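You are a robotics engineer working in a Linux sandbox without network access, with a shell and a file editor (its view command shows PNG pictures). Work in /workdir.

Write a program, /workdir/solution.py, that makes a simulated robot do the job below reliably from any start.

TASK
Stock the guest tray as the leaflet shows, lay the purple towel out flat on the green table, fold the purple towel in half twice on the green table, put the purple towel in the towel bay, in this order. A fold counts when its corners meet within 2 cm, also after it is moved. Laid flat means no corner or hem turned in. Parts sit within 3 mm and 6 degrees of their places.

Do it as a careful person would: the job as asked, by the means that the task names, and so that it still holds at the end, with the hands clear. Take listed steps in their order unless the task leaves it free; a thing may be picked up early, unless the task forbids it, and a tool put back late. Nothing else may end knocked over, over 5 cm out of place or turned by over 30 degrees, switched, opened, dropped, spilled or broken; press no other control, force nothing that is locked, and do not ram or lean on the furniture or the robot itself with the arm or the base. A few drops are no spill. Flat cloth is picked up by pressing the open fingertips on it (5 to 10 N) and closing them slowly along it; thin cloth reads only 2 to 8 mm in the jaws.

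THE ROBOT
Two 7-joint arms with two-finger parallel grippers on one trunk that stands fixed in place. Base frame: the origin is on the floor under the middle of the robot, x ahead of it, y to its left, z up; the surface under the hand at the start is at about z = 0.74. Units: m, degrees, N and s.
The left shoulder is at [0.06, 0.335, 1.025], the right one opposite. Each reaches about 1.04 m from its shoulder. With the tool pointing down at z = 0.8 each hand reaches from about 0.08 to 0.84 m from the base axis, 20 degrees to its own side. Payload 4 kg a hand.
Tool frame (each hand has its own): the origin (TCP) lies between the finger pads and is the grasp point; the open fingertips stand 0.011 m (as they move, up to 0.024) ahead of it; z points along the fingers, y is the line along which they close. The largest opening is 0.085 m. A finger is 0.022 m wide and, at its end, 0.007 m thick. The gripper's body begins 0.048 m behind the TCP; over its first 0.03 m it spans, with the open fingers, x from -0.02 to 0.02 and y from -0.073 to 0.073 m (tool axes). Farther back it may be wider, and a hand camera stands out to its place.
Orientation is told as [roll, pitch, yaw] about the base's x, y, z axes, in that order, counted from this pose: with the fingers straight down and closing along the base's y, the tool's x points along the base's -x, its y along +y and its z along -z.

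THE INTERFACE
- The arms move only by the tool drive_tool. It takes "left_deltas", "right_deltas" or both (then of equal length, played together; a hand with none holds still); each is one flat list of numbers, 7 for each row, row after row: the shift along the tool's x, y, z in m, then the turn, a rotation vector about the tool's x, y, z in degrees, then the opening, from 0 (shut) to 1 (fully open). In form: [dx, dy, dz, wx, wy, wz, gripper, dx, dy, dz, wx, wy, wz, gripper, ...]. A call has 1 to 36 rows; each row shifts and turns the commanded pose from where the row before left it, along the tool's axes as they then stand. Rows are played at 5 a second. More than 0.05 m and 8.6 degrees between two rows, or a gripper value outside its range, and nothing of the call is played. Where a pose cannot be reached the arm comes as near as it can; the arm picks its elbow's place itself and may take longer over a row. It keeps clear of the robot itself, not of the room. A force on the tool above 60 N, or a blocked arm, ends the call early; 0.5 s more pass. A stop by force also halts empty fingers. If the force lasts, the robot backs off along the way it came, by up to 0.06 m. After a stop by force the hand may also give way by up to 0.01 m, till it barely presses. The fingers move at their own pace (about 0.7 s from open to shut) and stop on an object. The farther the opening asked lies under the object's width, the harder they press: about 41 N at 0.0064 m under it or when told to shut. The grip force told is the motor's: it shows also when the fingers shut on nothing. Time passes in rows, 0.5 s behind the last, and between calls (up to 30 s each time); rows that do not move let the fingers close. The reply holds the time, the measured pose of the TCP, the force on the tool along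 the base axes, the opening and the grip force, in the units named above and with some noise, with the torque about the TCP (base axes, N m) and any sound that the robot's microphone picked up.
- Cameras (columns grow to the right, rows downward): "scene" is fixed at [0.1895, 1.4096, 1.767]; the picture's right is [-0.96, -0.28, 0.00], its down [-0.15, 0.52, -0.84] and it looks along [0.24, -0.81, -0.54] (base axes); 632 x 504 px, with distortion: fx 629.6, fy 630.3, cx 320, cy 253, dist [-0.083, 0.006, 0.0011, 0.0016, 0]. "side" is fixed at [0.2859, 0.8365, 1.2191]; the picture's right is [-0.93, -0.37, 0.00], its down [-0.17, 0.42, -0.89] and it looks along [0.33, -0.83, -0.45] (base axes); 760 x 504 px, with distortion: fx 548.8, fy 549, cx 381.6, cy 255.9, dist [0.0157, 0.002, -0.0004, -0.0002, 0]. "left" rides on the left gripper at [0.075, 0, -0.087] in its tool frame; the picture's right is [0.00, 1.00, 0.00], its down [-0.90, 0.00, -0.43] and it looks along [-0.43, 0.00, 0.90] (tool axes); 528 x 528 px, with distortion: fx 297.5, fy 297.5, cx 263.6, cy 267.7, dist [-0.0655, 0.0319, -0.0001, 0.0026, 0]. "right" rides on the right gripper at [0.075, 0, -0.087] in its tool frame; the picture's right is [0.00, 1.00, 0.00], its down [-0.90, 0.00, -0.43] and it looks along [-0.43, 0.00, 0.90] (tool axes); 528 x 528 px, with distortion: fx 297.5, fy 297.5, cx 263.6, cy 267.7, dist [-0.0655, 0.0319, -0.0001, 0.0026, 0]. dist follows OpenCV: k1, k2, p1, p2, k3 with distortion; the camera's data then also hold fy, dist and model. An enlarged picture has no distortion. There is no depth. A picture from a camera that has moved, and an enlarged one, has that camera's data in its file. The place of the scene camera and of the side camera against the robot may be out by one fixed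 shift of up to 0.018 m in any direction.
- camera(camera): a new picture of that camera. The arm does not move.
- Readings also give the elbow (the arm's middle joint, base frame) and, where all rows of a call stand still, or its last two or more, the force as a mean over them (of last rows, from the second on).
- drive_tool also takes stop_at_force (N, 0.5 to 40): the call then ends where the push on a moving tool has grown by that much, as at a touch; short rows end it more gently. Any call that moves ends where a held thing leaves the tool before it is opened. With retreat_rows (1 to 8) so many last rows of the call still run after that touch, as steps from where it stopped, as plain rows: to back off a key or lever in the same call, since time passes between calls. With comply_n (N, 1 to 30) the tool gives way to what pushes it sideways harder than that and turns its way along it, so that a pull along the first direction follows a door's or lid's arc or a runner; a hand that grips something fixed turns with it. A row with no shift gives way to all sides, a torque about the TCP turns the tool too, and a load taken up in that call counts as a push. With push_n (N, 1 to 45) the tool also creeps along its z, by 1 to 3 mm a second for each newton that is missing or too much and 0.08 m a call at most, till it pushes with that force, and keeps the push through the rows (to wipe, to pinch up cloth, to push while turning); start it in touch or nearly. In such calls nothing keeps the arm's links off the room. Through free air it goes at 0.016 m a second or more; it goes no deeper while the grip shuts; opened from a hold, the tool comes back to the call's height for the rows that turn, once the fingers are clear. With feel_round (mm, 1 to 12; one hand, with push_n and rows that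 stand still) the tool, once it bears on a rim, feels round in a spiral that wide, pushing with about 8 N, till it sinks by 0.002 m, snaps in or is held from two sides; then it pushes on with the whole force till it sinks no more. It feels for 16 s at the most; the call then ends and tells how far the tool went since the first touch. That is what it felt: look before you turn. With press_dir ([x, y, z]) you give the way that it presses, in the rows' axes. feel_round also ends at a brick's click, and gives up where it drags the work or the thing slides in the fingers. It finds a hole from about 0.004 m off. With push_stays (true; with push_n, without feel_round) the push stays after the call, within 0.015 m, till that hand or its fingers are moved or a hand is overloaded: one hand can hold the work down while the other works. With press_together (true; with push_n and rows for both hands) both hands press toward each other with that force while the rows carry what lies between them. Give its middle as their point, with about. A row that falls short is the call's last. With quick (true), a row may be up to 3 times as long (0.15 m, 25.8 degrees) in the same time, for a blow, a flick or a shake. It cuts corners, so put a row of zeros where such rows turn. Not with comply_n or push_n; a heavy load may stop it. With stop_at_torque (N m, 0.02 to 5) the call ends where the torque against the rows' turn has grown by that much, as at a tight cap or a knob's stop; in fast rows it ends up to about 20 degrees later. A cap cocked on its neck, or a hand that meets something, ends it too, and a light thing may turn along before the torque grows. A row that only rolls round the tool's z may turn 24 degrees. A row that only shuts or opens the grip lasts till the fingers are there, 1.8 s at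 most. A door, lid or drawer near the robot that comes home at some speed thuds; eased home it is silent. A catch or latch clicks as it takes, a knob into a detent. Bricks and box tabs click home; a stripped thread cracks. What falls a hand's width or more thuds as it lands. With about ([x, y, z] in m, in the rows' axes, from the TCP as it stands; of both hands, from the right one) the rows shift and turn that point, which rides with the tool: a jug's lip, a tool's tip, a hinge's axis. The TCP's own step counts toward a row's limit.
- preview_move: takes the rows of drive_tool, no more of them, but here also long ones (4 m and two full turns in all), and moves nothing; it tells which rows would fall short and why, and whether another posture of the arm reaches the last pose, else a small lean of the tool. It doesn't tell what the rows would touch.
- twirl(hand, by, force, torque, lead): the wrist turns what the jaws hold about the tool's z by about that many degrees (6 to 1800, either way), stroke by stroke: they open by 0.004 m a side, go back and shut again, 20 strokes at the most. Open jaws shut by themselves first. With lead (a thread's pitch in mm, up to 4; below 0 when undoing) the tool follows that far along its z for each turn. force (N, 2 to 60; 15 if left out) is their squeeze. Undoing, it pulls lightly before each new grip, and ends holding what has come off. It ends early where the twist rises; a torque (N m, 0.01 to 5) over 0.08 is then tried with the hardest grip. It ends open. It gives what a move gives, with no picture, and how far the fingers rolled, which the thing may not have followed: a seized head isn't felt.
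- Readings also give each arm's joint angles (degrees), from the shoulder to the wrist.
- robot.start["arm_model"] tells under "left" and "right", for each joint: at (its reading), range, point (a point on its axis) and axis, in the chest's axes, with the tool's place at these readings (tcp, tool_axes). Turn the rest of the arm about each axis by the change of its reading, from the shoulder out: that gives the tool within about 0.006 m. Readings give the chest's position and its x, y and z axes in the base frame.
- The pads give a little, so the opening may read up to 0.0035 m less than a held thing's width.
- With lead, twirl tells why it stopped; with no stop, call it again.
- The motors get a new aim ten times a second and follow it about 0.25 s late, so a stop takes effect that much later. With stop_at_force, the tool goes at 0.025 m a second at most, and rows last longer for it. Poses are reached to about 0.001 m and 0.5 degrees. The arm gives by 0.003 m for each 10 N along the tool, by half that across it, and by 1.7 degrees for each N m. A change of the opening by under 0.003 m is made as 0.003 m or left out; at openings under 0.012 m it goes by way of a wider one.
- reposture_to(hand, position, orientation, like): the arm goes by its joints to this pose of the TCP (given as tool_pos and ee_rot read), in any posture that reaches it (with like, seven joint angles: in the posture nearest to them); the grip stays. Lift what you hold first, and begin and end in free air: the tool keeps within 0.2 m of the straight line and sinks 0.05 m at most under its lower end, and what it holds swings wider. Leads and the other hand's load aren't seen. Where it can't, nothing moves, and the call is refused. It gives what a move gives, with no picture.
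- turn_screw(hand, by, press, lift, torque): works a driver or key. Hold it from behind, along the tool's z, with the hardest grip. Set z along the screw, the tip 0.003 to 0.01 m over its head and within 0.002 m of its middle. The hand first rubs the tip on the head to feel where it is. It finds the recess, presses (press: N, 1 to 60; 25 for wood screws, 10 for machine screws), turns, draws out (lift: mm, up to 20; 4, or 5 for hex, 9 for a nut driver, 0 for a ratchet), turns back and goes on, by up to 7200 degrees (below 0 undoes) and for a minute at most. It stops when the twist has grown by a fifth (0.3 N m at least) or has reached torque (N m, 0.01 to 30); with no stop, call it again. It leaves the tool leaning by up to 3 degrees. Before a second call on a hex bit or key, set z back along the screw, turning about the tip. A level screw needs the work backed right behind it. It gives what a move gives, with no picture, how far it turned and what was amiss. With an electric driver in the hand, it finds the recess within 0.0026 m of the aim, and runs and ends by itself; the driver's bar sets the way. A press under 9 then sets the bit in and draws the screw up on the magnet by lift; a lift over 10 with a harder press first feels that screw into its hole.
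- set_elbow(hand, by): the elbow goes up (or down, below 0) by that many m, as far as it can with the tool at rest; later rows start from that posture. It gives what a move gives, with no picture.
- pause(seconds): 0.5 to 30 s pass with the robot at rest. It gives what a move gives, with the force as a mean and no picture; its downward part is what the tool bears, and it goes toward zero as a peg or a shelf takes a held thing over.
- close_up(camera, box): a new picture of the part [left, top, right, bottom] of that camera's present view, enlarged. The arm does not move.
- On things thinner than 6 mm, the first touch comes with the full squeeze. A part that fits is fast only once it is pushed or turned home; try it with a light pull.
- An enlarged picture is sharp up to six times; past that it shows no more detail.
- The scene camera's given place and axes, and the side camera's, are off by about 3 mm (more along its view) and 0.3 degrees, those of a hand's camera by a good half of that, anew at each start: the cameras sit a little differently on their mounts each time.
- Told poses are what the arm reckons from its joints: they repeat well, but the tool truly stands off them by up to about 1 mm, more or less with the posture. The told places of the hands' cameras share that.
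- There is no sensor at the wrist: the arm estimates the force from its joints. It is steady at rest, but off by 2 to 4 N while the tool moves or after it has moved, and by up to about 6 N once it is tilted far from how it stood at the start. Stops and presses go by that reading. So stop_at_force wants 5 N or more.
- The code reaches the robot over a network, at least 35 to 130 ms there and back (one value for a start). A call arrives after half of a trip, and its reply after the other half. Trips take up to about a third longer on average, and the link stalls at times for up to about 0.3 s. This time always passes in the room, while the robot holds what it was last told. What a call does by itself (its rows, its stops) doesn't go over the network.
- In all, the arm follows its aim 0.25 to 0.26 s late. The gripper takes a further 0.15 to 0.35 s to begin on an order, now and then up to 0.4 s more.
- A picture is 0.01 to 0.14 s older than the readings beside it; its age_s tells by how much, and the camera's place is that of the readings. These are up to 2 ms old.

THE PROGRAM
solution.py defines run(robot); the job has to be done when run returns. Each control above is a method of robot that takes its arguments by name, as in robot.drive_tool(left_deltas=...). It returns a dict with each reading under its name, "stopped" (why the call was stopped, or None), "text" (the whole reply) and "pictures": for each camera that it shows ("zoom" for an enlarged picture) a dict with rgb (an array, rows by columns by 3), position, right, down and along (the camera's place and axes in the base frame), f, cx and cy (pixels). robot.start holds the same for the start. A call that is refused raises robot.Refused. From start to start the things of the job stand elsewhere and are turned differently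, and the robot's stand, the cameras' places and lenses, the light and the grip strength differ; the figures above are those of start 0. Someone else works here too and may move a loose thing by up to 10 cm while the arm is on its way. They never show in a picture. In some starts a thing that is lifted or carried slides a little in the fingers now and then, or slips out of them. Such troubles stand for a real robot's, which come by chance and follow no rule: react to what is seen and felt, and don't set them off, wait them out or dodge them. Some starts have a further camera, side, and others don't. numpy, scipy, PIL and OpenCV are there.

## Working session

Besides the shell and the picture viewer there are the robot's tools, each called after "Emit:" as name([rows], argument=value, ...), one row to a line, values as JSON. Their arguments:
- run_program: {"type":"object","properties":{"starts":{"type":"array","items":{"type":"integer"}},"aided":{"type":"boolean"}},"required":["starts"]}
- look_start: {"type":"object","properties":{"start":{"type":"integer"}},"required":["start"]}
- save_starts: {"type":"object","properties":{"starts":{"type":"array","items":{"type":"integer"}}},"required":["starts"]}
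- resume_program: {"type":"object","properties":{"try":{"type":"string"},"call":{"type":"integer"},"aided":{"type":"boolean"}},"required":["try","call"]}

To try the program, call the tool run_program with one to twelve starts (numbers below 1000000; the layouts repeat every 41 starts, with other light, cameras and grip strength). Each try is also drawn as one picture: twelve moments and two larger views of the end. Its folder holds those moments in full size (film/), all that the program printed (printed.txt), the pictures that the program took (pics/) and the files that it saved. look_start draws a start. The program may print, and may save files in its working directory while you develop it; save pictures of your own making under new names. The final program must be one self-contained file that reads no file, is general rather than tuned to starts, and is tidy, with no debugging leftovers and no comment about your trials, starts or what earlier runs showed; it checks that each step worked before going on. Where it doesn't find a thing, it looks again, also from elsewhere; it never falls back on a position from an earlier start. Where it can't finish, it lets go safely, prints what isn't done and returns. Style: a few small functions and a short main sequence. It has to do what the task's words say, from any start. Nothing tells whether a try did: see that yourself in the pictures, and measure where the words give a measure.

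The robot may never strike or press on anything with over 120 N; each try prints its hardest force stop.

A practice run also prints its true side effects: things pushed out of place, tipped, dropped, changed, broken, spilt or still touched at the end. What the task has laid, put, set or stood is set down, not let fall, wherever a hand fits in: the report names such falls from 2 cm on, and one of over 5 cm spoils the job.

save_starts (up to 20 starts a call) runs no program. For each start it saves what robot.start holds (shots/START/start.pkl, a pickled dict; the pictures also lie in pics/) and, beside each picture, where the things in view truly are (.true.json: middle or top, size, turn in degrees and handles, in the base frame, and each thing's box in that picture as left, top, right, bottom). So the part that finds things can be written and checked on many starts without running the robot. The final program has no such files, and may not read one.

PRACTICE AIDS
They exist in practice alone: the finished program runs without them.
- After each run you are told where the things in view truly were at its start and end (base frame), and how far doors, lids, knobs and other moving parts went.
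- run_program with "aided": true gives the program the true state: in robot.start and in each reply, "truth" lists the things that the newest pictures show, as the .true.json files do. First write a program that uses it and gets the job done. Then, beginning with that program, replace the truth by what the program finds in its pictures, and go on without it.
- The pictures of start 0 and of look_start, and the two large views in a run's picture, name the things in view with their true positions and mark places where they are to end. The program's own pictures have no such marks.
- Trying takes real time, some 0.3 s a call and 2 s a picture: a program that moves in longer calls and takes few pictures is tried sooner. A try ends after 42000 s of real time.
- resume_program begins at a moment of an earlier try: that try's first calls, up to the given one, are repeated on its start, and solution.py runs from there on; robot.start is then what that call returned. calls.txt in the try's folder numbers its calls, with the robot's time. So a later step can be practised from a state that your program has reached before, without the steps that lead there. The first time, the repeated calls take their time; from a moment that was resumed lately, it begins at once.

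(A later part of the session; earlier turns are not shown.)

```bash
cd /workdir && cat src/g_parts.py
```

```text
# ---------------------------------------------------------------- stocking the tray

NUDGES = np.array([(0, 0, 0), (0, 0, 0), (1, 0, 0), (0, 1, 0), (-1, 0, 0), (0, -1, 0), (1, -1, 0), (-1, 1, 0), (1, 1, 0), (-1, -1, 0)]) * 0.0007
CORNER_FIRST = [(-3, 4, 12), (-3, -2, 12), (3, -2.5, 12), (3, -5, 11), (2, -8, 6), (0, -11, 0)]  # outward, up (mm), lean


def tidied(part, frame):
    """A fitted pose made exact where the part plainly stands level. A round part keeps its spin, or is given one."""
    rotation = frame[:3, :3]
    if not part.shape.symmetry and 45 < tilt_of(frame) < 160:
        rotation = turn(Z, heading(rotation[:, 2])) @ turn(Y, tilt_of(frame))
    elif not part.shape.symmetry:
        rotation = turn(swing(part.frame[:3, 2], rotation[:, 2])) @ part.frame[:3, :3]
    if tilt_of(frame) < 3:
        rotation = turn(swing(rotation[:, 2], Z)) @ rotation
    return pose(place(frame, part.shape.middle), rotation) @ pose(-part.shape.middle)


def hollowness(shape, frame, view):
    """Above zero if the view shows a rim where the shape has one, below if it shows a closed face there."""
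    points, normals, on_rim = outline(shape, frame, view)
    seen = on_rim & view.sees(points)
    return nearest_edges(view, view.project(points[seen]), normals[seen], seen[seen], 2)[1].mean() - 0.23 if seen.any() else 0


def either_way_up(scene, part, view):
    """The fit of the part near where it was, end for end if that matches better."""
    shape, fits = part.shape.bare(), []
    ends = (0,) if part.shape in (BOX, SOAP) else (0, 180)
    for guess, end in zip(rocked(shape, part.frame, np.outer(ends, part.frame[:3, 1])), ends):
        yawed = rocked(shape, guess, np.outer((0, -12, 12, -24, 24) if tilt_of(part.frame) > 45 else (0,), Z))
        score, frame = match(shape, yawed, [view], 0.012, LOOSE, [other.middle for other in scene.others(part)])
        fits.append((score + hollowness(shape, frame, view) - 0.03 * bool(end), score, frame))
    note('close', part.name, [np.round(f[:2], 2).tolist() for f in fits], show(max(fits, key=by_score)[2]))  #dev
    return max(fits, key=by_score)[1:]


def floor_under(scene, part, point):
    """The height of what the part stands on there: its seat, the board or the table."""
    seat = scene.seat(part)[:3, 3]
    if part.deep and np.linalg.norm(flat(point - seat)) < 0.012:
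        return seat[2]
    return TABLE + (BOARD.size[2] if scene.board.covers(point) else 0)


def close_look(scene, hand, part, tool, opening):
    """Hover at a pose and fit the part from there. One that rests level on a floor is fitted as just that."""
    park(scene, hand.other)
    travel(scene, hand, tool, min(opening, JAWS)).arrive()
    view, shape = scene.look(hand), part.shape.bare()
    score, frame = either_way_up(scene, part, view)
    middle = place(frame, shape.middle)
    floor = floor_under(scene, part, middle)
    rolls = (0, 90) if shape.symmetry and lies(frame) else (0,)
    levels = [resting(shape, levelled(frame[:3, :3] @ turn(Z, roll)), middle, floor) for roll in rolls]
    level_score, level = match(shape, levels, [view], 0.008, (5, 5, 0.1, 0.1, 0.1, 10))
    note('  level', round(level_score, 2), show(level), truly(scene, part, level))  #dev
    if level_score > score - 0.06:
        score, frame = level_score, level
    keep(view, part.name + '_close', [(part.shape, frame)])  #dev
    if score < (SURE if shape.label else 0.5):
        raise part.missed(f'the {part.name} is no longer where it was')
    part.frame = tidied(part, frame)
    return view


def find_label(scene, hand, part):
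    """Look at a standing bottle from one side after another; tells whether its label has been seen."""
    misfit = np.zeros(360)
    for _ in range(4):
        planner = Planner(scene, part)
        tools = [part.frame @ grip for grip, width in grips(part, 0)
                 if np.isfinite(planner.cost(hand, part.frame @ grip, width, PICK_ROOM))]
        if not tools:
            break
        tool = min(tools, key=lambda tool: abs(angle_between(tool[:3, 0], -part.frame[:3, 1]) - 35))
        view = close_look(scene, hand, part, backed(tool), part.shape.size[0] + PICK_ROOM)
        if tilt_of(part.frame) > 1:
            break
        misfit += label_fit(part.shape, pose(part.frame[:3, 3]), view)[0]
        part.frame = pose(part.frame[:3, 3], turn(Z, misfit.argmin()))
        note('label', show(part.frame), truly(scene, part, part.frame))  #dev
        if label_aspect(part.frame, view) < 80:
            return True
    return False


def squeeze(hand, part, width):
    """Close on a part no harder than it takes: a toothbrush box would be crushed by jaws that shut."""
    hand.grip(width - (0.0045 if part.shape is BOX else 0.0028))
    if hand.reading('grip_force') < 9:
        hand.grip(hand.opening - 0.0032)
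    if abs(hand.reading('width') - width) > 0.004 or not hand.holds():
        raise Trouble(f'the fingers missed the {part.name}')


def pick(scene, part, plan, replan):
    """Hover over the part, look again, take hold of it and queue the lift."""
    hand = plan.hand
    for _ in range(3):
        hover = backed(part.frame @ plan.grip)
        expected = part.frame
        close_look(scene, hand, part, hover, plan.width + PICK_ROOM)
        if angle_between(expected[:3, 2], part.frame[:3, 2]) > 45:
            raise Trouble(f'the {part.name} lies the other way round')
        if np.isinf(Planner(scene, part).cost(hand, part.frame @ plan.grip, plan.width, PICK_ROOM)):
            plan = replan()
        if plan is None or plan.hand is not hand:
            raise Trouble(f'the {part.name} lies otherwise than it seemed')
        error = inverse(hover) @ backed(part.frame @ plan.grip)
        if np.linalg.norm(error[:3, 3]) < 0.03 and np.linalg.norm(rotvec(error[:3, :3])) < 25:
            break
    grasp = part.frame @ plan.grip
    hand.go(backed(grasp, BACK_OFF - 0.015), min(plan.width + PICK_ROOM, JAWS), 0.015).play()
    if hand.go(grasp, stride=0.005).play(stop_at_force=10):
        raise Trouble(f'the fingers met something over the {part.name}')
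    squeeze(hand.go(grasp), part, plan.width)
    note('grip', part.name, plan.width, hand.reading('width'), hand.reading('grip_force'), rel(hand.measured(), grasp, grasp[:3, :3]), hand.reading('joint angles'))  #dev
    error = inverse(hand.aim) @ grasp  # the jaws make up for the rest of the arm's error
    hand.load, hand.held = part, pose(error[:3, 3] * (1, 0, 1), turn(Y, rotvec(error[:3, :3])[1])) @ inverse(plan.grip)
    part.seated, part.fell_at, part.missed_at = False, None, ()
    DEV['fresh'] = True  #dev
    hand.shift(0.024 * (part.frame[:3, 2] if tilt_of(part.frame) < 20 else Z), stride=0.012)
    return plan


def look_in_hand(hand, view, doubt=0.08):
    """Find how the held part sits in the jaws: as before, unless it has slid beyond doubt. Tells whether it was found."""
    tool, shape = hand.aim, hand.load.shape.bare()
    axes, expected = tool[:3, :3], tool @ hand.held
    score, frame = match(shape, [expected], [view], 0.002, (2, 0.6, 0.05, 0.4, 0.4, 0.3), axes=axes)
    slid = [moved(tool @ pose(rotation=turn(Y, angle)) @ hand.held, -Z * drop)
            for angle in range(-15, 16, 3) for drop in np.arange(0, 0.013, 0.002)]
    slid_score, slid_frame = match(shape, slid, [view], 0.003, (2, 0.6, 2, 0.5, 3, 0.5), axes=axes)
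    note('in hand', hand.load.name, round(score, 2), rel(frame, expected, axes), '| slid', round(slid_score, 2), rel(slid_frame, expected, axes))  #dev
    note('   exp', truly(None, hand.load, expected), 'fit', truly(None, hand.load, frame)[9:27], 'slid', truly(None, hand.load, slid_frame)[9:27])  #dev
    if slid_score > score + doubt * (1 + angle_between(slid_frame[:3, 2], frame[:3, 2]) / 10):
        note('SLID')  #dev
        score, frame = slid_score, slid_frame
    if score > 0.35:
        spin = shape.label and label_spin(shape, frame, [view]) or 0
        hand.held = inverse(tool) @ frame @ pose(rotation=turn(Z, spin))
    hand.load.frame = tool @ hand.held
    return score > 0.35


def lower(hand, goal, force=7, beyond=0.008):
    """Go down until the held part bears on something; tells how far above the goal it ended."""
    hand.go(moved(goal, -beyond * Z), stride=0.002).play(stop_at_force=force)
    return ((hand.aim - goal) @ hand.held)[2, 3]


def release(hand):
    """Open the jaws a little and queue the way back."""
    hand.load.frame = hand.aim @ hand.held
    hand.load = None
    hand.grip(hand.reading('width') + PUT_ROOM)
    hand.go(backed(hand.aim), stride=0.022)


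def set_down(scene, hand, goal):
    """Carry the held part to a pose on the table and leave it there."""
    part = hand.load
    travel(scene, hand, moved(goal @ inverse(hand.held), 0.022 * Z)).arrive()
    view = scene.look(hand)
    keep(view, part.name + '_relay', [(part.shape, hand.aim @ hand.held)])  #dev
    look_in_hand(hand, view)
    tool = goal @ inverse(hand.held)
    hand.go(moved(tool, 0.008 * Z), stride=0.007).play()
    above = lower(hand, tool, beyond=tool[2, 3] - TABLE)
    note('set down', round(above * 1000, 1), hand.reading('force'))  #dev
    if above > 0.01:
        raise Trouble(f'something is in the way of the {part.name}')
    release(hand)
    part.frame = settled(part.shape, goal)


def put_aside(scene, hand):
    """Set the held part down on a free spot of the table, upright if the grip allows it."""
    part, grip = hand.load, inverse(hand.held)
    planner = Planner(scene, part)
    for tip, spot in itertools.product([np.eye(3), levelled((hand.aim @ hand.held)[:3, :3])], relay_spots(scene, part)):
        goals = [resting(part.shape, turn(Z, yaw) @ tip, spot, TABLE) for yaw in range(0, 360, 15)]
        costs = [planner.cost(hand, goal @ grip, hand.reading('width'), PUT_ROOM) + abs(hand.unwound(goal @ grip) - hand.yaw) / 400
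                 for goal in goals]
        if np.isfinite(min(costs)):
            return set_down(scene, hand.shift(0.025 * Z, stride=0.012), goals[np.argmin(costs)])


def sight_tray(scene, view, spot):
    """Fit the tray anew, so that a spot on its top (mm) is just where this view shows it."""
    rest = view.without(part for part in scene.parts if part.seated or part is scene.arms.right.load)
    score, frame = match(TRAY, [scene.tray.frame], [rest], 0.01, (5, 5, 0.5, 0.1, 0.1, 2))
    note('tray', round(score, 2), show(frame), 'moved', mm(10 * (frame - scene.tray.frame)[:2, 3]))  #dev
    if score < 0.36 + 20 * distance(frame[:3, 3], scene.tray.frame[:3, 3]):
        raise Trouble('the tray is no longer where it was')
    spot = np.array([*spot, TRAY_TOP]) / 1000
    seen = view.on_level(view.project(place(frame, spot)), TABLE + spot[2])
    scene.tray.frame = pose(seen, turn(Z, heading(frame[:3, 0]))) @ pose(-spot)


def sight_seat(scene, hand, doubt=0.08):
    """Fit the held part and the tray in one picture, so that they share the camera's errors."""
    view = scene.look(hand)
    twins = [part for part in scene.parts if part.seated and part.shape is hand.load.shape]
    found = look_in_hand(hand, view.without(twins), doubt)
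    keep(view, hand.load.name + '_seat', [(hand.load.shape, hand.load.frame), (TRAY, scene.tray.frame)])  #dev
    if not found:
        raise Trouble(f'the {hand.load.name} has shifted in the fingers')
    sight_tray(scene, view, hand.load.seat[:2])


def corner_first(scene, hand, home, attempt):
    """Lean a box over its slot, and queue the rest: a corner dips in, slides into the slot's corner, and the box is righted.

    The depth of the dip is felt for. Tells how much higher than expected it was found.
    """
    part, planner = hand.load, Planner(scene, hand.load)
    ways = []
    for side in (X + Y, X - Y, Y - X, -X - Y):
        corner, mouth = side * part.shape.size / 2, home @ hand.held @ pose(Z * part.depth)
        boxes = [mouth @ pose(corner + (side * out + Z * up) / 1000, turn(np.cross(Z, side), lean)) @ pose(-corner)
                 for out, up, lean in CORNER_FIRST]
        way = [box @ inverse(hand.held) for box in boxes]
        ways.append((planner.cost(hand, way[2], hand.reading('width'), 0), way))
    ways = [way for cost, way in sorted(ways, key=by_score) if np.isfinite(cost)]
    note('   corners', len(ways))  #dev
    if not ways:
        hand.go(moved(home, Z * (part.depth + 0.003)), stride=0.012).play()
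        return 0
    first, *rest = ways[attempt % len(ways)]
    hand.go(first, stride=0.012).play()
    error = lower(hand, rest[0], 5) + 0.001
    note('   felt', round(error * 1000, 1), hand.reading('force'))  #dev
    for tool in rest:
        hand.go(moved(tool, Z * error), stride=0.01)
    return error


def seat(scene, hand, spin):
    """Lower the held part into its seat in small steps; where it catches on the rim, look and try again."""
    part = hand.load

    def over(height, nudge=(0, 0, 0)):
        foot = moved(scene.seat(part) @ spin, Z * (part.depth + height) + flat(hand.aim[:3, :3] @ nudge))
        return foot @ inverse(hand.held)

    planned = over(-part.depth)
    travel(scene, hand, over(0.018)).arrive()
    sight_seat(scene, hand)
    for attempt, nudge in enumerate(NUDGES[:5] if part.shape is BOX else NUDGES):
        home = over(-part.depth)
        turned = np.linalg.norm(rotvec((inverse(planned) @ home)[:3, :3])) > 4
        if turned and np.isinf(Planner(scene, part).cost(hand, home, hand.reading('width'), PUT_ROOM)):
            raise Trouble(f'the {part.name} has turned in the fingers')
        hand.go(over(0.008), stride=0.006).play()
        sight_seat(scene, hand, 0.03 if attempt and part.shape is BOX else 0.08)
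        home = over(-part.depth, nudge)
        if part.shape is BOX and VAR.get('boxerr'): e = VAR['boxerr'][part.seat[0] > 50]; home = moved(home, Z * e); note('INJECT height', e)  #dev
        if part.shape is BOX:
            home = moved(home, Z * corner_first(scene, hand, home, attempt))
        else:
            for height in (0.005, 0.003):
                hand.go(over(height, nudge)).play()
            hand.go(over(0.0015, nudge))
        if fault(part): lower(hand.go(over(0.0015, np.array([0.003, 0, 0]) * DEV['rng'].choice((1, -1)))), over(-part.depth), 9); return release(hand)  #dev
        above = lower(hand, home)
        note('lowered', part.name, round(above * 1000, 1), rel(hand.aim @ hand.held, home @ hand.held, hand.aim[:3, :3]), hand.reading('force'), hand.reading('joint angles'))  #dev
        if 0.0015 < above < 0.7 * part.depth and part.deep:
            above = lower(hand, home, 11)
            note('  again', round(above * 1000, 1))  #dev
        if above < -0.0065:
            raise Trouble(f'there is nothing under the {part.name}')
        if above < (0.45 * part.depth if part.deep else 0.0014):
            return release(hand)
        if above > 0.7 * part.depth and part.shape is not BOX:
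            hand.held = inverse(hand.aim) @ moved(hand.aim @ hand.held, Z * (part.depth - above))
        hand.shift(Z * max(0.004, part.depth - above), stride=0.004)
    raise Trouble(f'the {part.name} would not go into its seat')


def check_seated(scene, hand, part):
    """Look from two places whether the part is in its seat, and not perched on the rim or cocked."""
    views, sideways = [scene.look(hand)], hand.aim[:3, 1]
    toward_shoulder = np.sign(sideways @ (hand.shoulder - hand.aim[:3, 3]))
    with suppress(Trouble):
        travel(scene, hand, within_reach(hand, moved(hand.aim, 0.07 * toward_shoulder * sideways + 0.04 * Z))).play()
    views.append(scene.look(hand))
    home = pose(scene.seat(part)[:3, 3], levelled(part.frame[:3, :3]))
    shape, cocked = part.shape.bare(above=part.depth * part.deep), 1 if part.deep else 4
    score, frame = match(shape, [home], views, 0.003, (2, 2, 0.5, 0.5, 0.5, 3))
    perched = [moved(home, Z * part.depth * share) for share in ((0, 1) if part.deep else (0, 0.5, 1))]
    rival = match(shape, perched, views, 0.005, (3, 3, 2, cocked, cocked, 3))
    note('check seated/free', round(score, 2), round(rival[0], 2))  #dev
    if rival[0] > score + (0.06 if part.deep else 0.025):
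        score, frame = rival
    off = place(frame, shape.middle) - place(home, shape.middle)
    note('check', part.name, round(score, 2), mm(off * 10), round(tilt_of(frame), 1), truly(scene, part, frame))  #dev
    for k, view in enumerate(views): keep(view, part.name + '_check%d' % k, [(part.shape, home)])  #dev
    part.seated = (score > LIKELY and tilt_of(frame) < 4.5 and np.linalg.norm(flat(off)) < 0.004 and off[2] < 0.4 * part.depth
                   and not (shape.label and label_belies(shape, pose(frame[:3, 3], scene.seat(part)[:3, :3]), views)))
    part.frame = home if part.seated else frame
    if not part.seated:
        raise Trouble(f'the {part.name} does not sit in its place')


def relay_plan(scene, part):
    planner = Planner(scene, part)
    return planner.to_relay() or (planner.to_turn_over() if tilt_of(part.frame) > 45 else None)


def relay(scene, part):
    """Stand a part where the right hand can take it on from, or lay it so that it can be stood up, or clear a neighbour away."""
    near = [other for other in scene.others(part) if not other.seated and distance(other.middle, part.middle) < 0.12]
    for each in [part] + sorted(near, key=lambda other: distance(other.middle, part.middle)):
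        if plan := relay_plan(scene, each):
            note('relay', each.name, plan.hand.name, round(plan.cost, 2), show(plan.goal), 'grip', show(plan.grip))  #dev
            plan = pick(scene, each, plan, lambda: relay_plan(scene, each))
            return set_down(scene, plan.hand, plan.goal)
    raise part.missed(f'neither hand can get at the {part.name}')


def seating_plan(scene, part):
    """How the right hand can take the part to its seat from where it stands, if it can."""
    part.frame = tidied(part, part.frame)
    if tilt_of(part.frame) > 1 or part.shape.label and not find_label(scene, scene.arms.right, part):
        return None
    return Planner(scene, part).to_seat(part.frame)


def stock(scene, part):
    """Bring one part to its seat: by way of a relay spot, unless the right hand can take it as it stands."""
    for thing in (scene.tray, part):
        if thing.lost:
            raise Trouble(f'the {thing.name} is not to be seen')
    for _ in range(5):
        if plan := seating_plan(scene, part):
            break
        relay(scene, part)
    else:
        raise Trouble(f'the {part.name} could not be stood up')
    note('seat', part.name, round(plan.cost, 2), 'grip', show(plan.grip))  #dev
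    plan = pick(scene, part, plan, lambda: Planner(scene, part).to_seat(part.frame))
    seat(scene, plan.hand, pose(rotation=scene.seat(part)[:3, :3].T @ plan.goal[:3, :3]))
    plan.hand.play()
    check_seated(scene, plan.hand, part)
```

```bash
cd /workdir && grep -n -E "toothbrush|Trouble|felt|corners|lowered|again|tray|exp|SLID" runs/070_start528/log.txt | awk 'NR>=22' | cut -c1-230 | head -90
```

```text
59:[82 171 276] grip toothbrush box 0.018 0.0179 15.0 [ 0.9 -0.6 -0.3] r[ 0.2 -0.2 -0.2] [10.2, 53.6, 15.1, 49.8, -12.2, 77.7, 93.5]
60:[85 181 291] in hand toothbrush box 0.69 [ 1.3 -0.2  0. ] r[-0.1 -0.4 -0. ] | slid 0.87 [-0.4 -0.   6.1] r[-0.   0.7  0. ]
61:[85 181 291]    exp TRUE err [-0.4  0.1  3.7] yaw -90.0 tilt 0 z 0.84 fit [ 0.  -1.7  3.7] y slid [-0.3  1.5 -2.5] y
62:[85 181 291] SLID
64:[88 186 297] seat toothbrush box 1.98 grip [  6.  -0. 149.] yaw -0.0 tilt 165.0
65:[91 193 304] close toothbrush box [[0.94, 0.94]] [ 479.4 -157.7  740.3] yaw 89.8 tilt 0.1
67:[94 198 309] grip toothbrush box 0.018 0.0175 15.0 [-0.2 -0.7 -0.3] r[ 0.  -0.   0.1] [17.4, 36.6, -22.6, 90.9, 27.6, 66.8, 39.4]
68:[96 206 321] in hand toothbrush box 0.7 [-1.8  0.   0.7] r[-0.   0.1  0. ] | slid 0.83 [ 1.7 -0.1  5.1] r[ 0.   0.8 -0. ]
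69:[96 206 321]    exp TRUE err [ 0.  -0.3  5.8] yaw -52.0 tilt 1 z 0.857 fit [ 1.2 -1.9  5.6] y slid [ 0.5 -1.   0.4] y
70:[96 206 321] SLID
71:[96 206 321] tray 0.92 [ 668.  -577.9  740.5] yaw -52.1 tilt 0.0 moved [2, -2]
72:[98 207 324] in hand toothbrush box 0.83 [ 0.3 -0.2 -0.1] r[ 0.1  0.  -0. ] | slid 0.84 [ 0.2 -0.2  0. ] r[ 0.1  0.1 -0. ]
73:[98 207 324]    exp TRUE err [-0.4 -1.6  0.8] yaw -52.0 tilt 1 z 0.854 fit [-0.7 -1.5  0.8] y slid [-0.6 -1.6  0.7] y
74:[98 207 324] tray 0.92 [ 667.8 -577.7  740.5] yaw -52.1 tilt 0.0 moved [-3, 3]
75:[98 207 324]    corners 2
76:[100 211 329]    felt -0.2 [-0.2, 0.5, -1.6]
77:[101 216 339] lowered toothbrush box 1.1 [-0.9  1.2 -0.9] r[-0.1 -0.3 -0.2] [2.1, 1.5, -1.7] [-15.1, 62.3, -26.4, 35.8, 36.3, 75.2, 125.8]
79:[106 220 346] check toothbrush box 0.86 [6, -1, 3] 0.5 TRUE err [-1.1 -0.3  0.3] yaw -52.0 tilt 0 z 0.825
80:[106 220 347] relay toothbrush box left 0.11 [ 480. -156.  740.] yaw 90.0 tilt 0.0 grip [  0.    0.  149.4] yaw 180.0 tilt 180.0
81:[109 225 353] close toothbrush box [[0.87, 0.87]] [699.3 217.2 748.6] yaw 87.1 tilt 0.3
83:[112 231 358] grip toothbrush box 0.018 0.0175 14.9 [ 0.1  0.4 -0.5] r[ 0.2  0.1 -0. ] [17.1, 54.5, 20.4, 48.7, -16.9, 78.9, 91.4]
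84:[114 238 369] in hand toothbrush box 0.77 [-0.1  0.2  0. ] r[-0.   0.1 -0. ] | slid 0.81 [-0.1  0.2  1.6] r[-0.1  0.8 -0. ]
85:[114 238 369]    exp TRUE err [-0.4  0.2  0.1] yaw -90.0 tilt 0 z 0.843 fit [-0.7  0.4  0.1] y slid [-0.6  1.4 -1.5] y
87:[117 243 377] seat toothbrush box 4.81 grip [-11.6   0.  143.4] yaw -0.0 tilt 150.0
88:[120 250 384] close toothbrush box [[0.93, 0.93]] [ 478.7 -157.4  742.8] yaw 90.2 tilt 0.4
90:[123 255 389] grip toothbrush box 0.018 0.0175 15.0 [-0.4 -1.   0. ] r[-0.1  0.   0.3] [-24.6, 36.2, -37.2, 107.6, -14.1, 39.5, 94.3]
91:[126 264 403] in hand toothbrush box 0.51 [ 0.  -0.2  0.1] r[0.1 0.  0.1] | slid 0.64 [ 5.8 -0.   4.1] r[0.  2.5 0.1]
92:[126 264 403]    exp TRUE err [-0.4 -0.   0.4] yaw 128.0 tilt 0 z 0.864 fit [-0.4 -0.1  0.3] y slid [ 1.8 -2.8 -0.3] y
93:[126 264 403] SLID
94:[126 264 403] tray 0.95 [ 668.2 -577.5  740. ] yaw -52.1 tilt 0.0 moved [3, 5]
95:[128 266 407] in hand toothbrush box 0.6 [-0.5 -0.1 -0.2] r[ 0.1 -0.2  0. ] | slid 0.57 [-1.1  0.   1.2] r[-0.  -0.2  0. ]
96:[128 266 407]    exp TRUE err [ 1.2 -2.7 -0.7] yaw 128.0 tilt 2 z 0.855 fit [ 1.1 -2.5 -0.7] y slid [ 1.1 -2.5 -2.3] y
97:[128 266 407] tray 0.95 [ 668.1 -577.6  740.1] yaw -52.1 tilt 0.0 moved [-1, -2]
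98:[128 266 407]    corners 2
99:[130 270 412]    felt -1.4 [-1.3, -1.0, -0.1]
100:[131 272 419] lowered toothbrush box 20.8 [ 12.8  -1.  -17.1] r[ 4.2 -4.4  2.6] [1.1, -0.5, 0.5] [-10.3, 60.6, 7.7, 36.5, 5.1, 62.3, -42.2]
101:[133 274 422] in hand toothbrush box 0.51 [0.6 0.  0.2] r[0. 0. 0.] | slid 0.53 [-6.6  0.4 -4.6] r[-0.1 -3.1  0. ]
102:[133 274 422]    exp TRUE err [ 1.2 -3.4 -0.4] yaw 128.0 tilt 4 z 0.854 fit [ 1.5 -3.9 -0.3] y slid [-1.2 -0.7  0.5] y
103:[133 274 422] tray 0.95 [ 668.4 -577.4  740.1] yaw -52.1 tilt 0.0 moved [3, 2]
104:[133 274 423]    corners 2
105:[135 278 430]    felt 3.7 [0.8, 0.7, -1.5]
106:[136 281 436] lowered toothbrush box 17.9 [  6.6  -0.4 -17. ] r[-3.3  3.1 -1.4] [0.6, 0.1, -0.6] [-0.2, 61.2, 15.5, 39.0, 12.3, 62.0, -49.9]
107:[138 283 440] in hand toothbrush box 0.51 [0.3 0.2 0.2] r[-0.1  0.  -0. ] | slid 0.52 [-7.1  0.1 -4.1] r[-0.1 -3.1 -0. ]
108:[138 283 440]    exp TRUE err [ 2.5 -4.  -0.3] yaw 128.0 tilt 4 z 0.855 fit [ 2.7 -4.4 -0.3] y slid [ 0.1 -0.9 -0.1] y
109:[138 283 440] tray 0.95 [ 668.2 -577.4  740.2] yaw -52.1 tilt 0.0 moved [-2, 0]
110:[138 283 440]    corners 2
111:[140 287 447]    felt -2.4 [2.5, 0.4, -0.3]
112:[141 289 452] lowered toothbrush box 21.2 [ 12.2  -1.  -18.1] r[ 6.4 -6.6  3.3] [1.8, -0.2, -0.9] [-12.9, 60.6, 6.1, 36.0, 2.3, 62.5, -39.5]
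113:[143 292 455] in hand toothbrush box 0.54 [0.3 0.4 0. ] r[-0.1 -0.  -0. ] | slid 0.56 [-6.7  0.5 -4.4] r[-0.1 -3.  -0. ]
114:[143 292 455]    exp TRUE err [ 1.8 -5.3 -0.7] yaw 128.0 tilt 5 z 0.855 fit [ 1.8 -5.8 -0.6] y slid [-0.8 -2.6  0. ] y
115:[143 292 456] tray 0.95 [ 668.3 -577.6  740. ] yaw -52.2 tilt 0.0 moved [0, -2]
116:[143 292 456]    corners 1
117:[145 296 462]    felt -2.7 [-0.4, -0.2, 1.0]
118:[146 298 466] lowered toothbrush box 21.3 [ 11.9  -2.  -18.3] r[ 7.7 -7.9  3.7] [0.6, 0.3, -0.9] [-14.5, 60.8, 5.1, 35.5, 0.6, 62.9, -37.9]
119:[148 300 471] in hand toothbrush box 0.59 [0.5 0.1 0.4] r[-0.  0. -0.] | slid 0.58 [-6.5 -0.  -3.5] r[ 0.  -2.9  0. ]
120:[148 300 471]    exp TRUE err [ 2.3 -7.4 -0.9] yaw 128.0 tilt 6 z 0.855 fit [ 2.6 -7.9 -1. ] y slid [ 0.3 -4.7 -0.9] y
121:[148 300 471] tray 0.95 [ 668.  -577.2  740.1] yaw -52.3 tilt 0.0 moved [-3, 4]
122:[148 300 471]    corners 2
123:[150 305 477]    felt -2.0 [-0.1, 0.7, -0.9]
124:[151 307 483] lowered toothbrush box 21.2 [ 13.6   0.1 -17.4] r[ 4.5 -4.5  2.7] [-0.1, 0.5, -2.7] [-10.1, 59.9, 8.8, 38.0, 3.5, 61.2, -41.7]
125:[151 307 483] Trouble: Trouble('the toothbrush box would not go into its seat')
126:[155 318 501] in hand toothbrush box 0.75 [0.6 0.1 0.1] r[ 0. -0.  0.] | slid 0.77 [-5.5 -0.1 -7. ] r[ 0.1 -3.1  0. ]
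127:[155 318 501]    exp TRUE err [ 3.  -7.5 -1.3] yaw 121.0 tilt 6 z 0.843 fit [ 3.2 -8.1 -1.2] y slid [ 1.1 -4.2  2.2] y
129:[173 344 532] update tray 0.89 [ 665.8 -579.6  740.5] yaw -52.3 tilt 0.3
131:[173 344 532] update toothbrush box 1.06 [ 472.4 -142.5  738.4] yaw -60.0 tilt 0.5
136:[173 344 534] seat toothbrush box 4.59 grip [-11.6   0.  143.4] yaw -0.0 tilt 150.0
137:[176 353 546] close toothbrush box [[0.92, 0.92]] [ 483.3 -153.8  741.7] yaw -59.8 tilt 5.9
139:[179 359 552] grip toothbrush box 0.018 0.0175 14.6 [ 0.2  0.1 -0.6] r[-0.1  0.2 -0.1] [68.3, 38.2, 35.7, 100.0, 11.1, 52.1, -104.6]
140:[182 369 570] in hand toothbrush box 0.45 [-0.3  0.3 -0.1] r[ 0.  -0.   0.1] | slid 0.6 [ 3.5 -0.  10.1] r[-0.   2.9  0.1]
141:[182 369 570]    exp TRUE err [-0.9 -0.3  3.2] yaw 128.0 tilt 1 z 0.86 fit [-1.3 -0.2  3.2] y slid [ 1.6 -3.4 -3.9] y
142:[182 369 570] SLID
143:[182 369 570] tray 0.93 [ 667.9 -577.2  740.6] yaw -52.3 tilt 0.3 moved [22, 24]
144:[184 370 573] in hand toothbrush box 0.56 [0.4 0.4 0. ] r[-0.1  0.  -0. ] | slid 0.56 [0.4 0.4 0. ] r[-0.1  0.  -0. ]
145:[184 370 573]    exp TRUE err [ 1.7 -3.6 -3.6] yaw 128.0 tilt 3 z 0.857 fit [ 1.7 -4.  -3.4] y slid [ 1.7 -4.  -3.4] y
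146:[184 370 573] tray 0.93 [ 668.1 -577.4  740. ] yaw -52.3 tilt 0.0 moved [1, -2]
147:[184 370 573]    corners 2
148:[186 374 581]    felt -4.9 [-1.0, -0.3, 0.9]
149:[187 377 589] lowered toothbrush box 21.3 [ 13.4  -0.6 -17.4] r[ 4.2 -3.3  1.8] [-1.0, -0.1, 0.0] [-5.6, 60.3, 23.5, 38.5, -10.4, 61.4, -36.1]
150:[189 379 593] in hand toothbrush box 0.58 [ 0.4  0.1 -0.2] r[-0.  0. -0.] | slid 0.59 [-0.6  0.4  1.8] r[-0.1  0.  -0.1]
151:[189 379 593]    exp TRUE err [ 1.9 -4.8 -3.6] yaw 128.0 tilt 4 z 0.857 fit [ 2.  -5.  -3.3] y slid [ 1.9 -5.1 -5.4] y
152:[189 379 593] tray 0.93 [ 668.  -577.1  740. ] yaw -52.3 tilt 0.0 moved [-2, 3]
153:[189 379 593]    corners 2
154:[191 383 600]    felt 0.7 [0.5, -0.1, -1.1]
155:[192 385 604] lowered toothbrush box 20.7 [  8.8   1.6 -19.2] r[-8.3  8.4 -3.8] [0.9, 0.5, -1.2] [9.1, 64.7, 34.9, 37.9, 1.2, 63.6, -48.5]
156:[194 387 610] in hand toothbrush box 0.57 [1.1 0.2 0.1] r[-0.1  0.3 -0. ] | slid 0.59 [0.3 0.1 2.4] r[-0.1  0.4 -0.1]
157:[194 387 610]    exp TRUE err [ 1.5 -4.6 -3.5] yaw 128.0 tilt 4 z 0.857 fit [ 1.8 -5.1 -3.1] y slid [ 2.  -5.1 -5.6] y
158:[194 387 610] tray 0.93 [ 667.6 -577.4  740.1] yaw -52.3 tilt 0.0 moved [-4, -3]
159:[194 387 610]    corners 2
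160:[196 392 616]    felt -4.7 [0.6, 0.0, 1.0]
161:[197 394 621] lowered toothbrush box 20.8 [ 10.1  -2.7 -18.4] r[ 7.7 -8.4  4.1] [1.5, 0.7, -0.7] [-11.8, 62.4, 18.9, 31.8, -14.1, 67.1, -33.5]
```

```bash
cd /workdir && grep -n -E "seat toothbrush|Trouble|in hand tooth|exp TRUE|SLID|lowered tooth|check tooth" runs/070_start528/log.txt | awk -F: '$1>165 && $1<420' | grep -A2 -E "seat tooth|Trouble|check" | cut -c1-200 | head -60; ls runs/070_start528/v*toothbrushbox_seat* | head -40 | tr '\n' ' '; sed -n 1,112p src/c_shapes.py
```

```text
174:[207 411 654] Trouble: Trouble('the toothbrush box would not go into its seat')
176:[211 424 675] in hand toothbrush box 0.61 [-1.4 -0.1 -0.3] r[ 0.  -0.2  0. ] | slid 0.74 [-0.  -0.3 -3.9] r[ 0.1 -0.7  0.1]
177:[211 424 675]    exp TRUE err [ 3.4 -8.  -0.8] yaw 120.0 tilt 7 z 0.843 fit [ 2.9 -7.1 -1.2] y slid [ 3.1 -7.4  2.7] y
--
187:[229 452 713] seat toothbrush box 4.6 grip [-11.6   0.  143.4] yaw -0.0 tilt 150.0
193:[239 482 747] in hand toothbrush box 0.57 [0.5 0.3 0.2] r[0. 0. 0.] | slid 0.69 [7.7 0.9 2.8] r[-0.2  2.8 -0.1]
194:[239 482 747]    exp TRUE err [-1.4  0.3  0.3] yaw 127.0 tilt 0 z 0.863 fit [-1.4 -0.3  0.4] y slid [ 0.6 -3.5  1.7] y
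--
227:[264 522 826] Trouble: Trouble('the toothbrush box would not go into its seat')
228:[268 533 844] in hand toothbrush box 0.76 [0.8 0.4 0.3] r[0.1 0.  0. ] | slid 0.77 [ 1.2  0.5 -2.4] r[ 0.1 -0.3  0. ]
229:[268 533 844]    exp TRUE err [ 2.5 -7.9 -0.1] yaw 120.0 tilt 6 z 0.844 fit [ 2.6 -8.9 -0. ] y slid [ 2.2 -8.5  2.6] y
238:[286 558 876] seat toothbrush box 4.65 grip [-11.6   0.  143.4] yaw -0.0 tilt 150.0
242:[295 583 906] in hand toothbrush box 0.52 [ 0.1 -0.1  0.5] r[0. 0. 0.] | slid 0.7 [5.8 0.1 6.5] r[0.  2.9 0. ]
243:[295 583 906]    exp TRUE err [-0.4 -0.2  4.1] yaw 128.0 tilt 1 z 0.856 fit [-0.1 -0.4  3.7] y slid [ 2.1 -3.7  1.3] y
--
277:[320 623 990] Trouble: Trouble('the toothbrush box would not go into its seat')
278:[324 634 1009] in hand toothbrush box 0.73 [0.6 0.6 0.2] r[ 0. -0.  0.] | slid 0.79 [ 1.6  0.2 -2. ] r[ 0. -0.  0.]
279:[324 634 1009]    exp TRUE err [ 1.8 -5.6 -1.2] yaw 121.0 tilt 4 z 0.844 fit [ 1.6 -6.5 -1.1] y slid [ 1.8 -6.1  1.4] y
288:[342 660 1041] seat toothbrush box 4.6 grip [-11.6   0.  143.4] yaw -0.0 tilt 150.0
292:[350 683 1069] in hand toothbrush box 0.53 [-0.   0.1  0. ] r[0.1 0.  0.1] | slid 0.69 [6.9 0.6 2.8] r[-0.1  2.7 -0. ]
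293:[350 683 1069]    exp TRUE err [-1.  -0.2  0.7] yaw 128.0 tilt 0 z 0.861 fit [-1.2 -0.3  0.7] y slid [ 0.8 -3.4  1.7] y
--
326:[375 724 1149] Trouble: Trouble('the toothbrush box would not go into its seat')
327:[379 735 1166] in hand toothbrush box 0.72 [0.8 0.1 0.3] r[0. 0. 0.] | slid 0.73 [-12.7  -0.   -9.8] r[ 0. -6.  0.]
328:[379 735 1166]    exp TRUE err [ 1.7 -6.8 -0.3] yaw 121.0 tilt 5 z 0.843 fit [ 2.  -7.5 -0.2] y slid [-2.2 -0.3  2.1] y
337:[397 762 1198] seat toothbrush box 4.61 grip [-11.6   0.  143.4] yaw -0.0 tilt 150.0
341:[406 787 1226] in hand toothbrush box 0.45 [ 0.2 -0.1  0.5] r[-0.  0.  0.] | slid 0.55 [16.3  0.4  9.4] r[-0.   6.6  0. ]
342:[406 787 1226]    exp TRUE err [-1.  -0.6  3.8] yaw 128.0 tilt 1 z 0.86 fit [-0.8 -0.8  3.5] y slid [ 4.4 -8.4  3.1] y
--
351:[416 802 1255] check toothbrush box 0.86 [-12, 0, 5] 0.2 TRUE err [-1.4 -0.1  0.5] yaw 128.0 tilt 0 z 0.825
357:[424 821 1277]    exp TRUE err [-0.5 -0.5 -0.6] yaw -135.0 tilt 0 z 0.771 fit [-1.  -1.2 -0.6] y slid [-0.9 -1.  -1. ] y
364:[434 847 1311] Trouble: Trouble('stopped in row 32 (right hand): the held thing left the tool; the commanded pose is now the measured one')
371:[449 870 1337] Trouble: Trouble('neither hand can get at the soap dish')
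383:[469 916 1400]    exp TRUE err [-0.3 -0.9  0.6] yaw 150.0 tilt 0 z 0.771 fit [-0.3 -0.3  0.6] y slid [-0.2 -0.3  0.7] y
390:[480 940 1427]    exp TRUE err [-1.3 -0.9  0.6] yaw 128.0 tilt 0 z 0.792 fit [-1.3 -0.4  0.6] y slid [-1.6 -0.5  1.1] y
--
407:[501 966 1462] Trouble: Trouble('stopped in row 5 (right hand): the held thing left the tool; the commanded pose is now the measured one')
418:[522 1003 1508]    exp TRUE err [-0.9  0.4  3.1] yaw -90.0 tilt 1 z 0.771 fit [2.  1.5 3.1] yaw  slid [-2.   0.9 -0.9] y
419:[522 1003 1508] SLID
runs/070_start528/v096_toothbrushbox_seat.pkl runs/070_start528/v098_toothbrushbox_seat.pkl runs/070_start528/v126_toothbrushbox_seat.pkl runs/070_start528/v128_toothbrushbox_seat.pkl runs/070_start528/v133_toothbrushbox_seat.pkl runs/070_start528/v138_toothbrushbox_seat.pkl runs/070_start528/v143_toothbrushbox_seat.pkl runs/070_start528/v148_toothbrushbox_seat.pkl runs/070_start528/v182_toothbrushbox_seat.pkl runs/070_start528/v184_toothbrushbox_seat.pkl runs/070_start528/v189_toothbrushbox_seat.pkl runs/070_start528/v194_toothbrushbox_seat.pkl runs/070_start528/v199_toothbrushbox_seat.pkl runs/070_start528/v204_toothbrushbox_seat.pkl runs/070_start528/v239_toothbrushbox_seat.pkl runs/070_start528/v241_toothbrushbox_seat.pkl runs/070_start528/v246_toothbrushbox_seat.pkl runs/070_start528/v251_toothbrushbox_seat.pkl runs/070_start528/v256_toothbrushbox_seat.pkl runs/070_start528/v261_toothbrushbox_seat.pkl runs/070_start528/v295_toothbrushbox_seat.pkl runs/070_start528/v297_toothbrushbox_seat.pkl runs/070_start528/v302_toothbrushbox_seat.pkl runs/070_start528/v307_toothbrushbox_seat.pkl runs/070_start528/v312_toothbrushbox_seat.pkl runs/070_start528/v317_toothbrushbox_seat.pkl runs/070_start528/v350_toothbrushbox_seat.pkl runs/070_start528/v352_toothbrushbox_seat.pkl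 runs/070_start528/v357_toothbrushbox_seat.pkl runs/070_start528/v362_toothbrushbox_seat.pkl runs/070_start528/v367_toothbrushbox_seat.pkl runs/070_start528/v372_toothbrushbox_seat.pkl runs/070_start528/v406_toothbrushbox_seat.pkl runs/070_start528/v408_toothbrushbox_seat.pkl 
# ---------------------------------------------------------------- shapes (sizes given in mm)

def loop(length, width, corner, height, at=(0, 0)):
    """The outline of a level rectangle with rounded corners."""
    points = []
    for quarter, (sx, sy) in enumerate([(1, 1), (-1, 1), (-1, -1), (1, -1)]):
        for angle in np.radians(90 * quarter + np.linspace(0, 90, 2 + int(min(corner, 10)))):
            points.append([at[0] + sx * (length / 2 - corner) + corner * np.cos(angle),
                           at[1] + sy * (width / 2 - corner) + corner * np.sin(angle), height])
    return np.array(points) / 1000


def ring(diameter, height, at=(0, 0)):
    return loop(diameter, diameter, diameter / 2, height, at)


def prism(length, width, corner, bottom, top, at=(0, 0)):
    return np.vstack([loop(length, width, corner, bottom, at), loop(length, width, corner, top, at)])


def lathed(*profile):
    return np.vstack([ring(diameter, height) for diameter, height in profile])


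@dataclass(eq=False)
class Shape:
    """Convex solids, rims that are darker inside, and a colour range (hue, saturation, value)."""
    solids: list
    rims: list
    colour: tuple
    symmetry: int  # the turn after which it looks the same; 0 if round
    blocks: list = None  # what the hand must avoid, if not the solids
    label: str = None  # how white a bottle's lettering is (0 to 9), every 5 degrees across its -y side
    topple: float = 90  # its tilt when it has fallen over

    @cached_property
    def points(self):
        return np.vstack(self.solids)

    @cached_property
    def size(self):
        return np.ptp(self.points, axis=0)

    @cached_property
    def middle(self):
        return Z * (self.points[:, 2].min() + self.size[2] / 2)

    @property
    def sides(self):
        """The attitudes in which it lies when it has fallen over."""
        return [turn(Y, self.topple)] + [turn(X, 90)] * bool(self.symmetry)

    def lit(self, attitude):
        """The same shape, allowed to look brighter if it is tipped over, with its sides to the light."""
        return self if attitude[2, 2] > 0.7 else replace(self, colour=(*self.colour[:2], (self.colour[2][0], 1.5)))

    def bare(self, above=0):
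        """The same shape in any colour, and only as much of it as stands above a height."""
        return replace(self, solids=[np.maximum(solid, (-1, -1, above)) for solid in self.solids], colour=ANY_COLOUR)


ANY_COLOUR = ((0, 360), (0, 1), (0, 9))


def bottle(colour, label):
    return Shape([lathed((28, 0), (30, 1), (30, 65), (20, 71.5)), lathed((20, 71.5), (20, 86))], [], colour, 0, label=label)


CUP = Shape([lathed((55, 0), (56, 1), (56, 74.3), (54.6, 75))], [ring(50, 75)], ((125, 175), (0.18, 0.6), (0.08, 0.62)), 0)
LID = Shape([lathed((46, 0), (48, 6)), lathed((58, 6), (58, 9), (16, 13)), lathed((15, 13), (15, 26), (13, 28))], [],
            ((110, 190), (0.02, 0.32), (0.5, 1.5)), 0, topple=142)
BOX = Shape([np.vstack([prism(24, 18, 1, 0.7, 159.3), prism(22.6, 16.6, 0.5, 0, 160)]), prism(23.4, 17.4, 0.5, 159.6, 159.7)], [],
            ((37, 85), (0.14, 0.52), (0.23, 1.3)), 180)
DISH = Shape([np.vstack([loop(65, 41, 1.5, 0), loop(71.4, 47.4, 4.7, 1.3), prism(74, 50, 6, 4.5, 18)])], [loop(68.6, 44.6, 3, 18)],
             ((0, 360), (0, 0.15), (0.55, 1.5)), 180)
SOAP = Shape([np.vstack([prism(62, 38, 5, 3, 21), prism(56, 32, 2, 0, 24)])], [], ((38, 75), (0.42, 1), (0.45, 1.5)), 180)
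BLUE_BOTTLE = bottle(((178, 225), (0.25, 1), (0.25, 1.3)), '028999999699999996999999950')
PINK_BOTTLE = bottle(((320, 375), (0.14, 0.8), (0.25, 1.3)), '015545854245665652577564110')
LEAFLET = Shape([np.vstack([loop(420, 193, 0, 0), loop(420, 2, 0, 265, (0, 70))])], [], ((0, 360), (0, 0.16), (0.5, 1.5)), 360,
                [prism(420, 193 - 0.63 * low, 0, low, low + 26.5, (0, 0.315 * low)) for low in np.arange(10) * 26.5])
PADS = Shape([prism(21.8, 37.5, 4.9, 42.6, 49.05)[:, [0, 2, 1]] * (1, side, 1) + (0.0004, 0, -0.008) for side in (1, -1)],
             [], ANY_COLOUR, 360)

TRAY_TOP = 26
CUP_HOLE, DISH_RECESS, BAY = (-62, 135), (-58, 66), (0, -70)
BOX_SLOTS, BOTTLE_HOLES = [(12, 142), (72, 142)], [(14, 66), (76, 66)]
TRAY = Shape([prism(210, 350, 0.5, 0, TRAY_TOP)],
             [ring(57.6, TRAY_TOP, CUP_HOLE), loop(75.6, 51.6, 0, TRAY_TOP, DISH_RECESS), loop(198, 198, 0, TRAY_TOP, BAY)]
             + [loop(25.6, 19.6, 0, TRAY_TOP, at) for at in BOX_SLOTS]
             + [ring(31.5, TRAY_TOP, at) for at in BOTTLE_HOLES], ((15, 44), (0.33, 0.85), (0.15, 1.1)), 360,
             [prism(210, 350, 0, 0, 5)] + [prism(*size, 0, 0, TRAY_TOP, at) for size, at in [
                 ((210, 146), (0, 102)), ((210, 6), (0, -172)), ((6, 350), (102, 0)), ((6, 350), (-102, 0))]])
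BOARD = Shape([prism(200, 300, 0, 0, 7)], [], ((0, 360), (0, 0.3), (0.14, 0.52)), 180)
HOLDER = Shape([prism(36, 30, 0, 0, 20)], [], None, 180)
TOWEL_COLOUR = ((235, 300), (0.12, 1), (0.08, 1.2))
TABLE_COLOUR = ((120, 168), (0.12, 0.32), (0.45, 1.05))


def hand_blocks(width):
    """Boxes (low corner, high corner) in the tool frame that hold the gripper at this opening."""
    inner, tip = width * 500, tip_ahead(width) * 1000
    finger = [((-8, inner, tip - 8), (8, inner + 7, tip)),
              ((-11, inner, tip - 38), (11, inner + 7, tip - 3)),
              ((-8, inner, tip - 38), (8, inner + 13, tip - 8)),
              ((-18, max(inner - 1, 0), tip - 60), (18, inner + 31, tip - 38)),
              ((-20, 0, -100), (20, 64 + inner / 4.5, -48))]
    mirrored = [((a[0], -b[1], a[2]), (b[0], -a[1], b[2])) for a, b in finger]
    behind = [((-55, -38, -125), (38, 38, -80)), ((38, -24, -122), (102, 24, -82)),
              ((-47, -47, -300), (47, 47, -125)), ((47, -45, -170), (82, 45, -138))]
    return np.array(finger + mirrored + behind) / 1000
```

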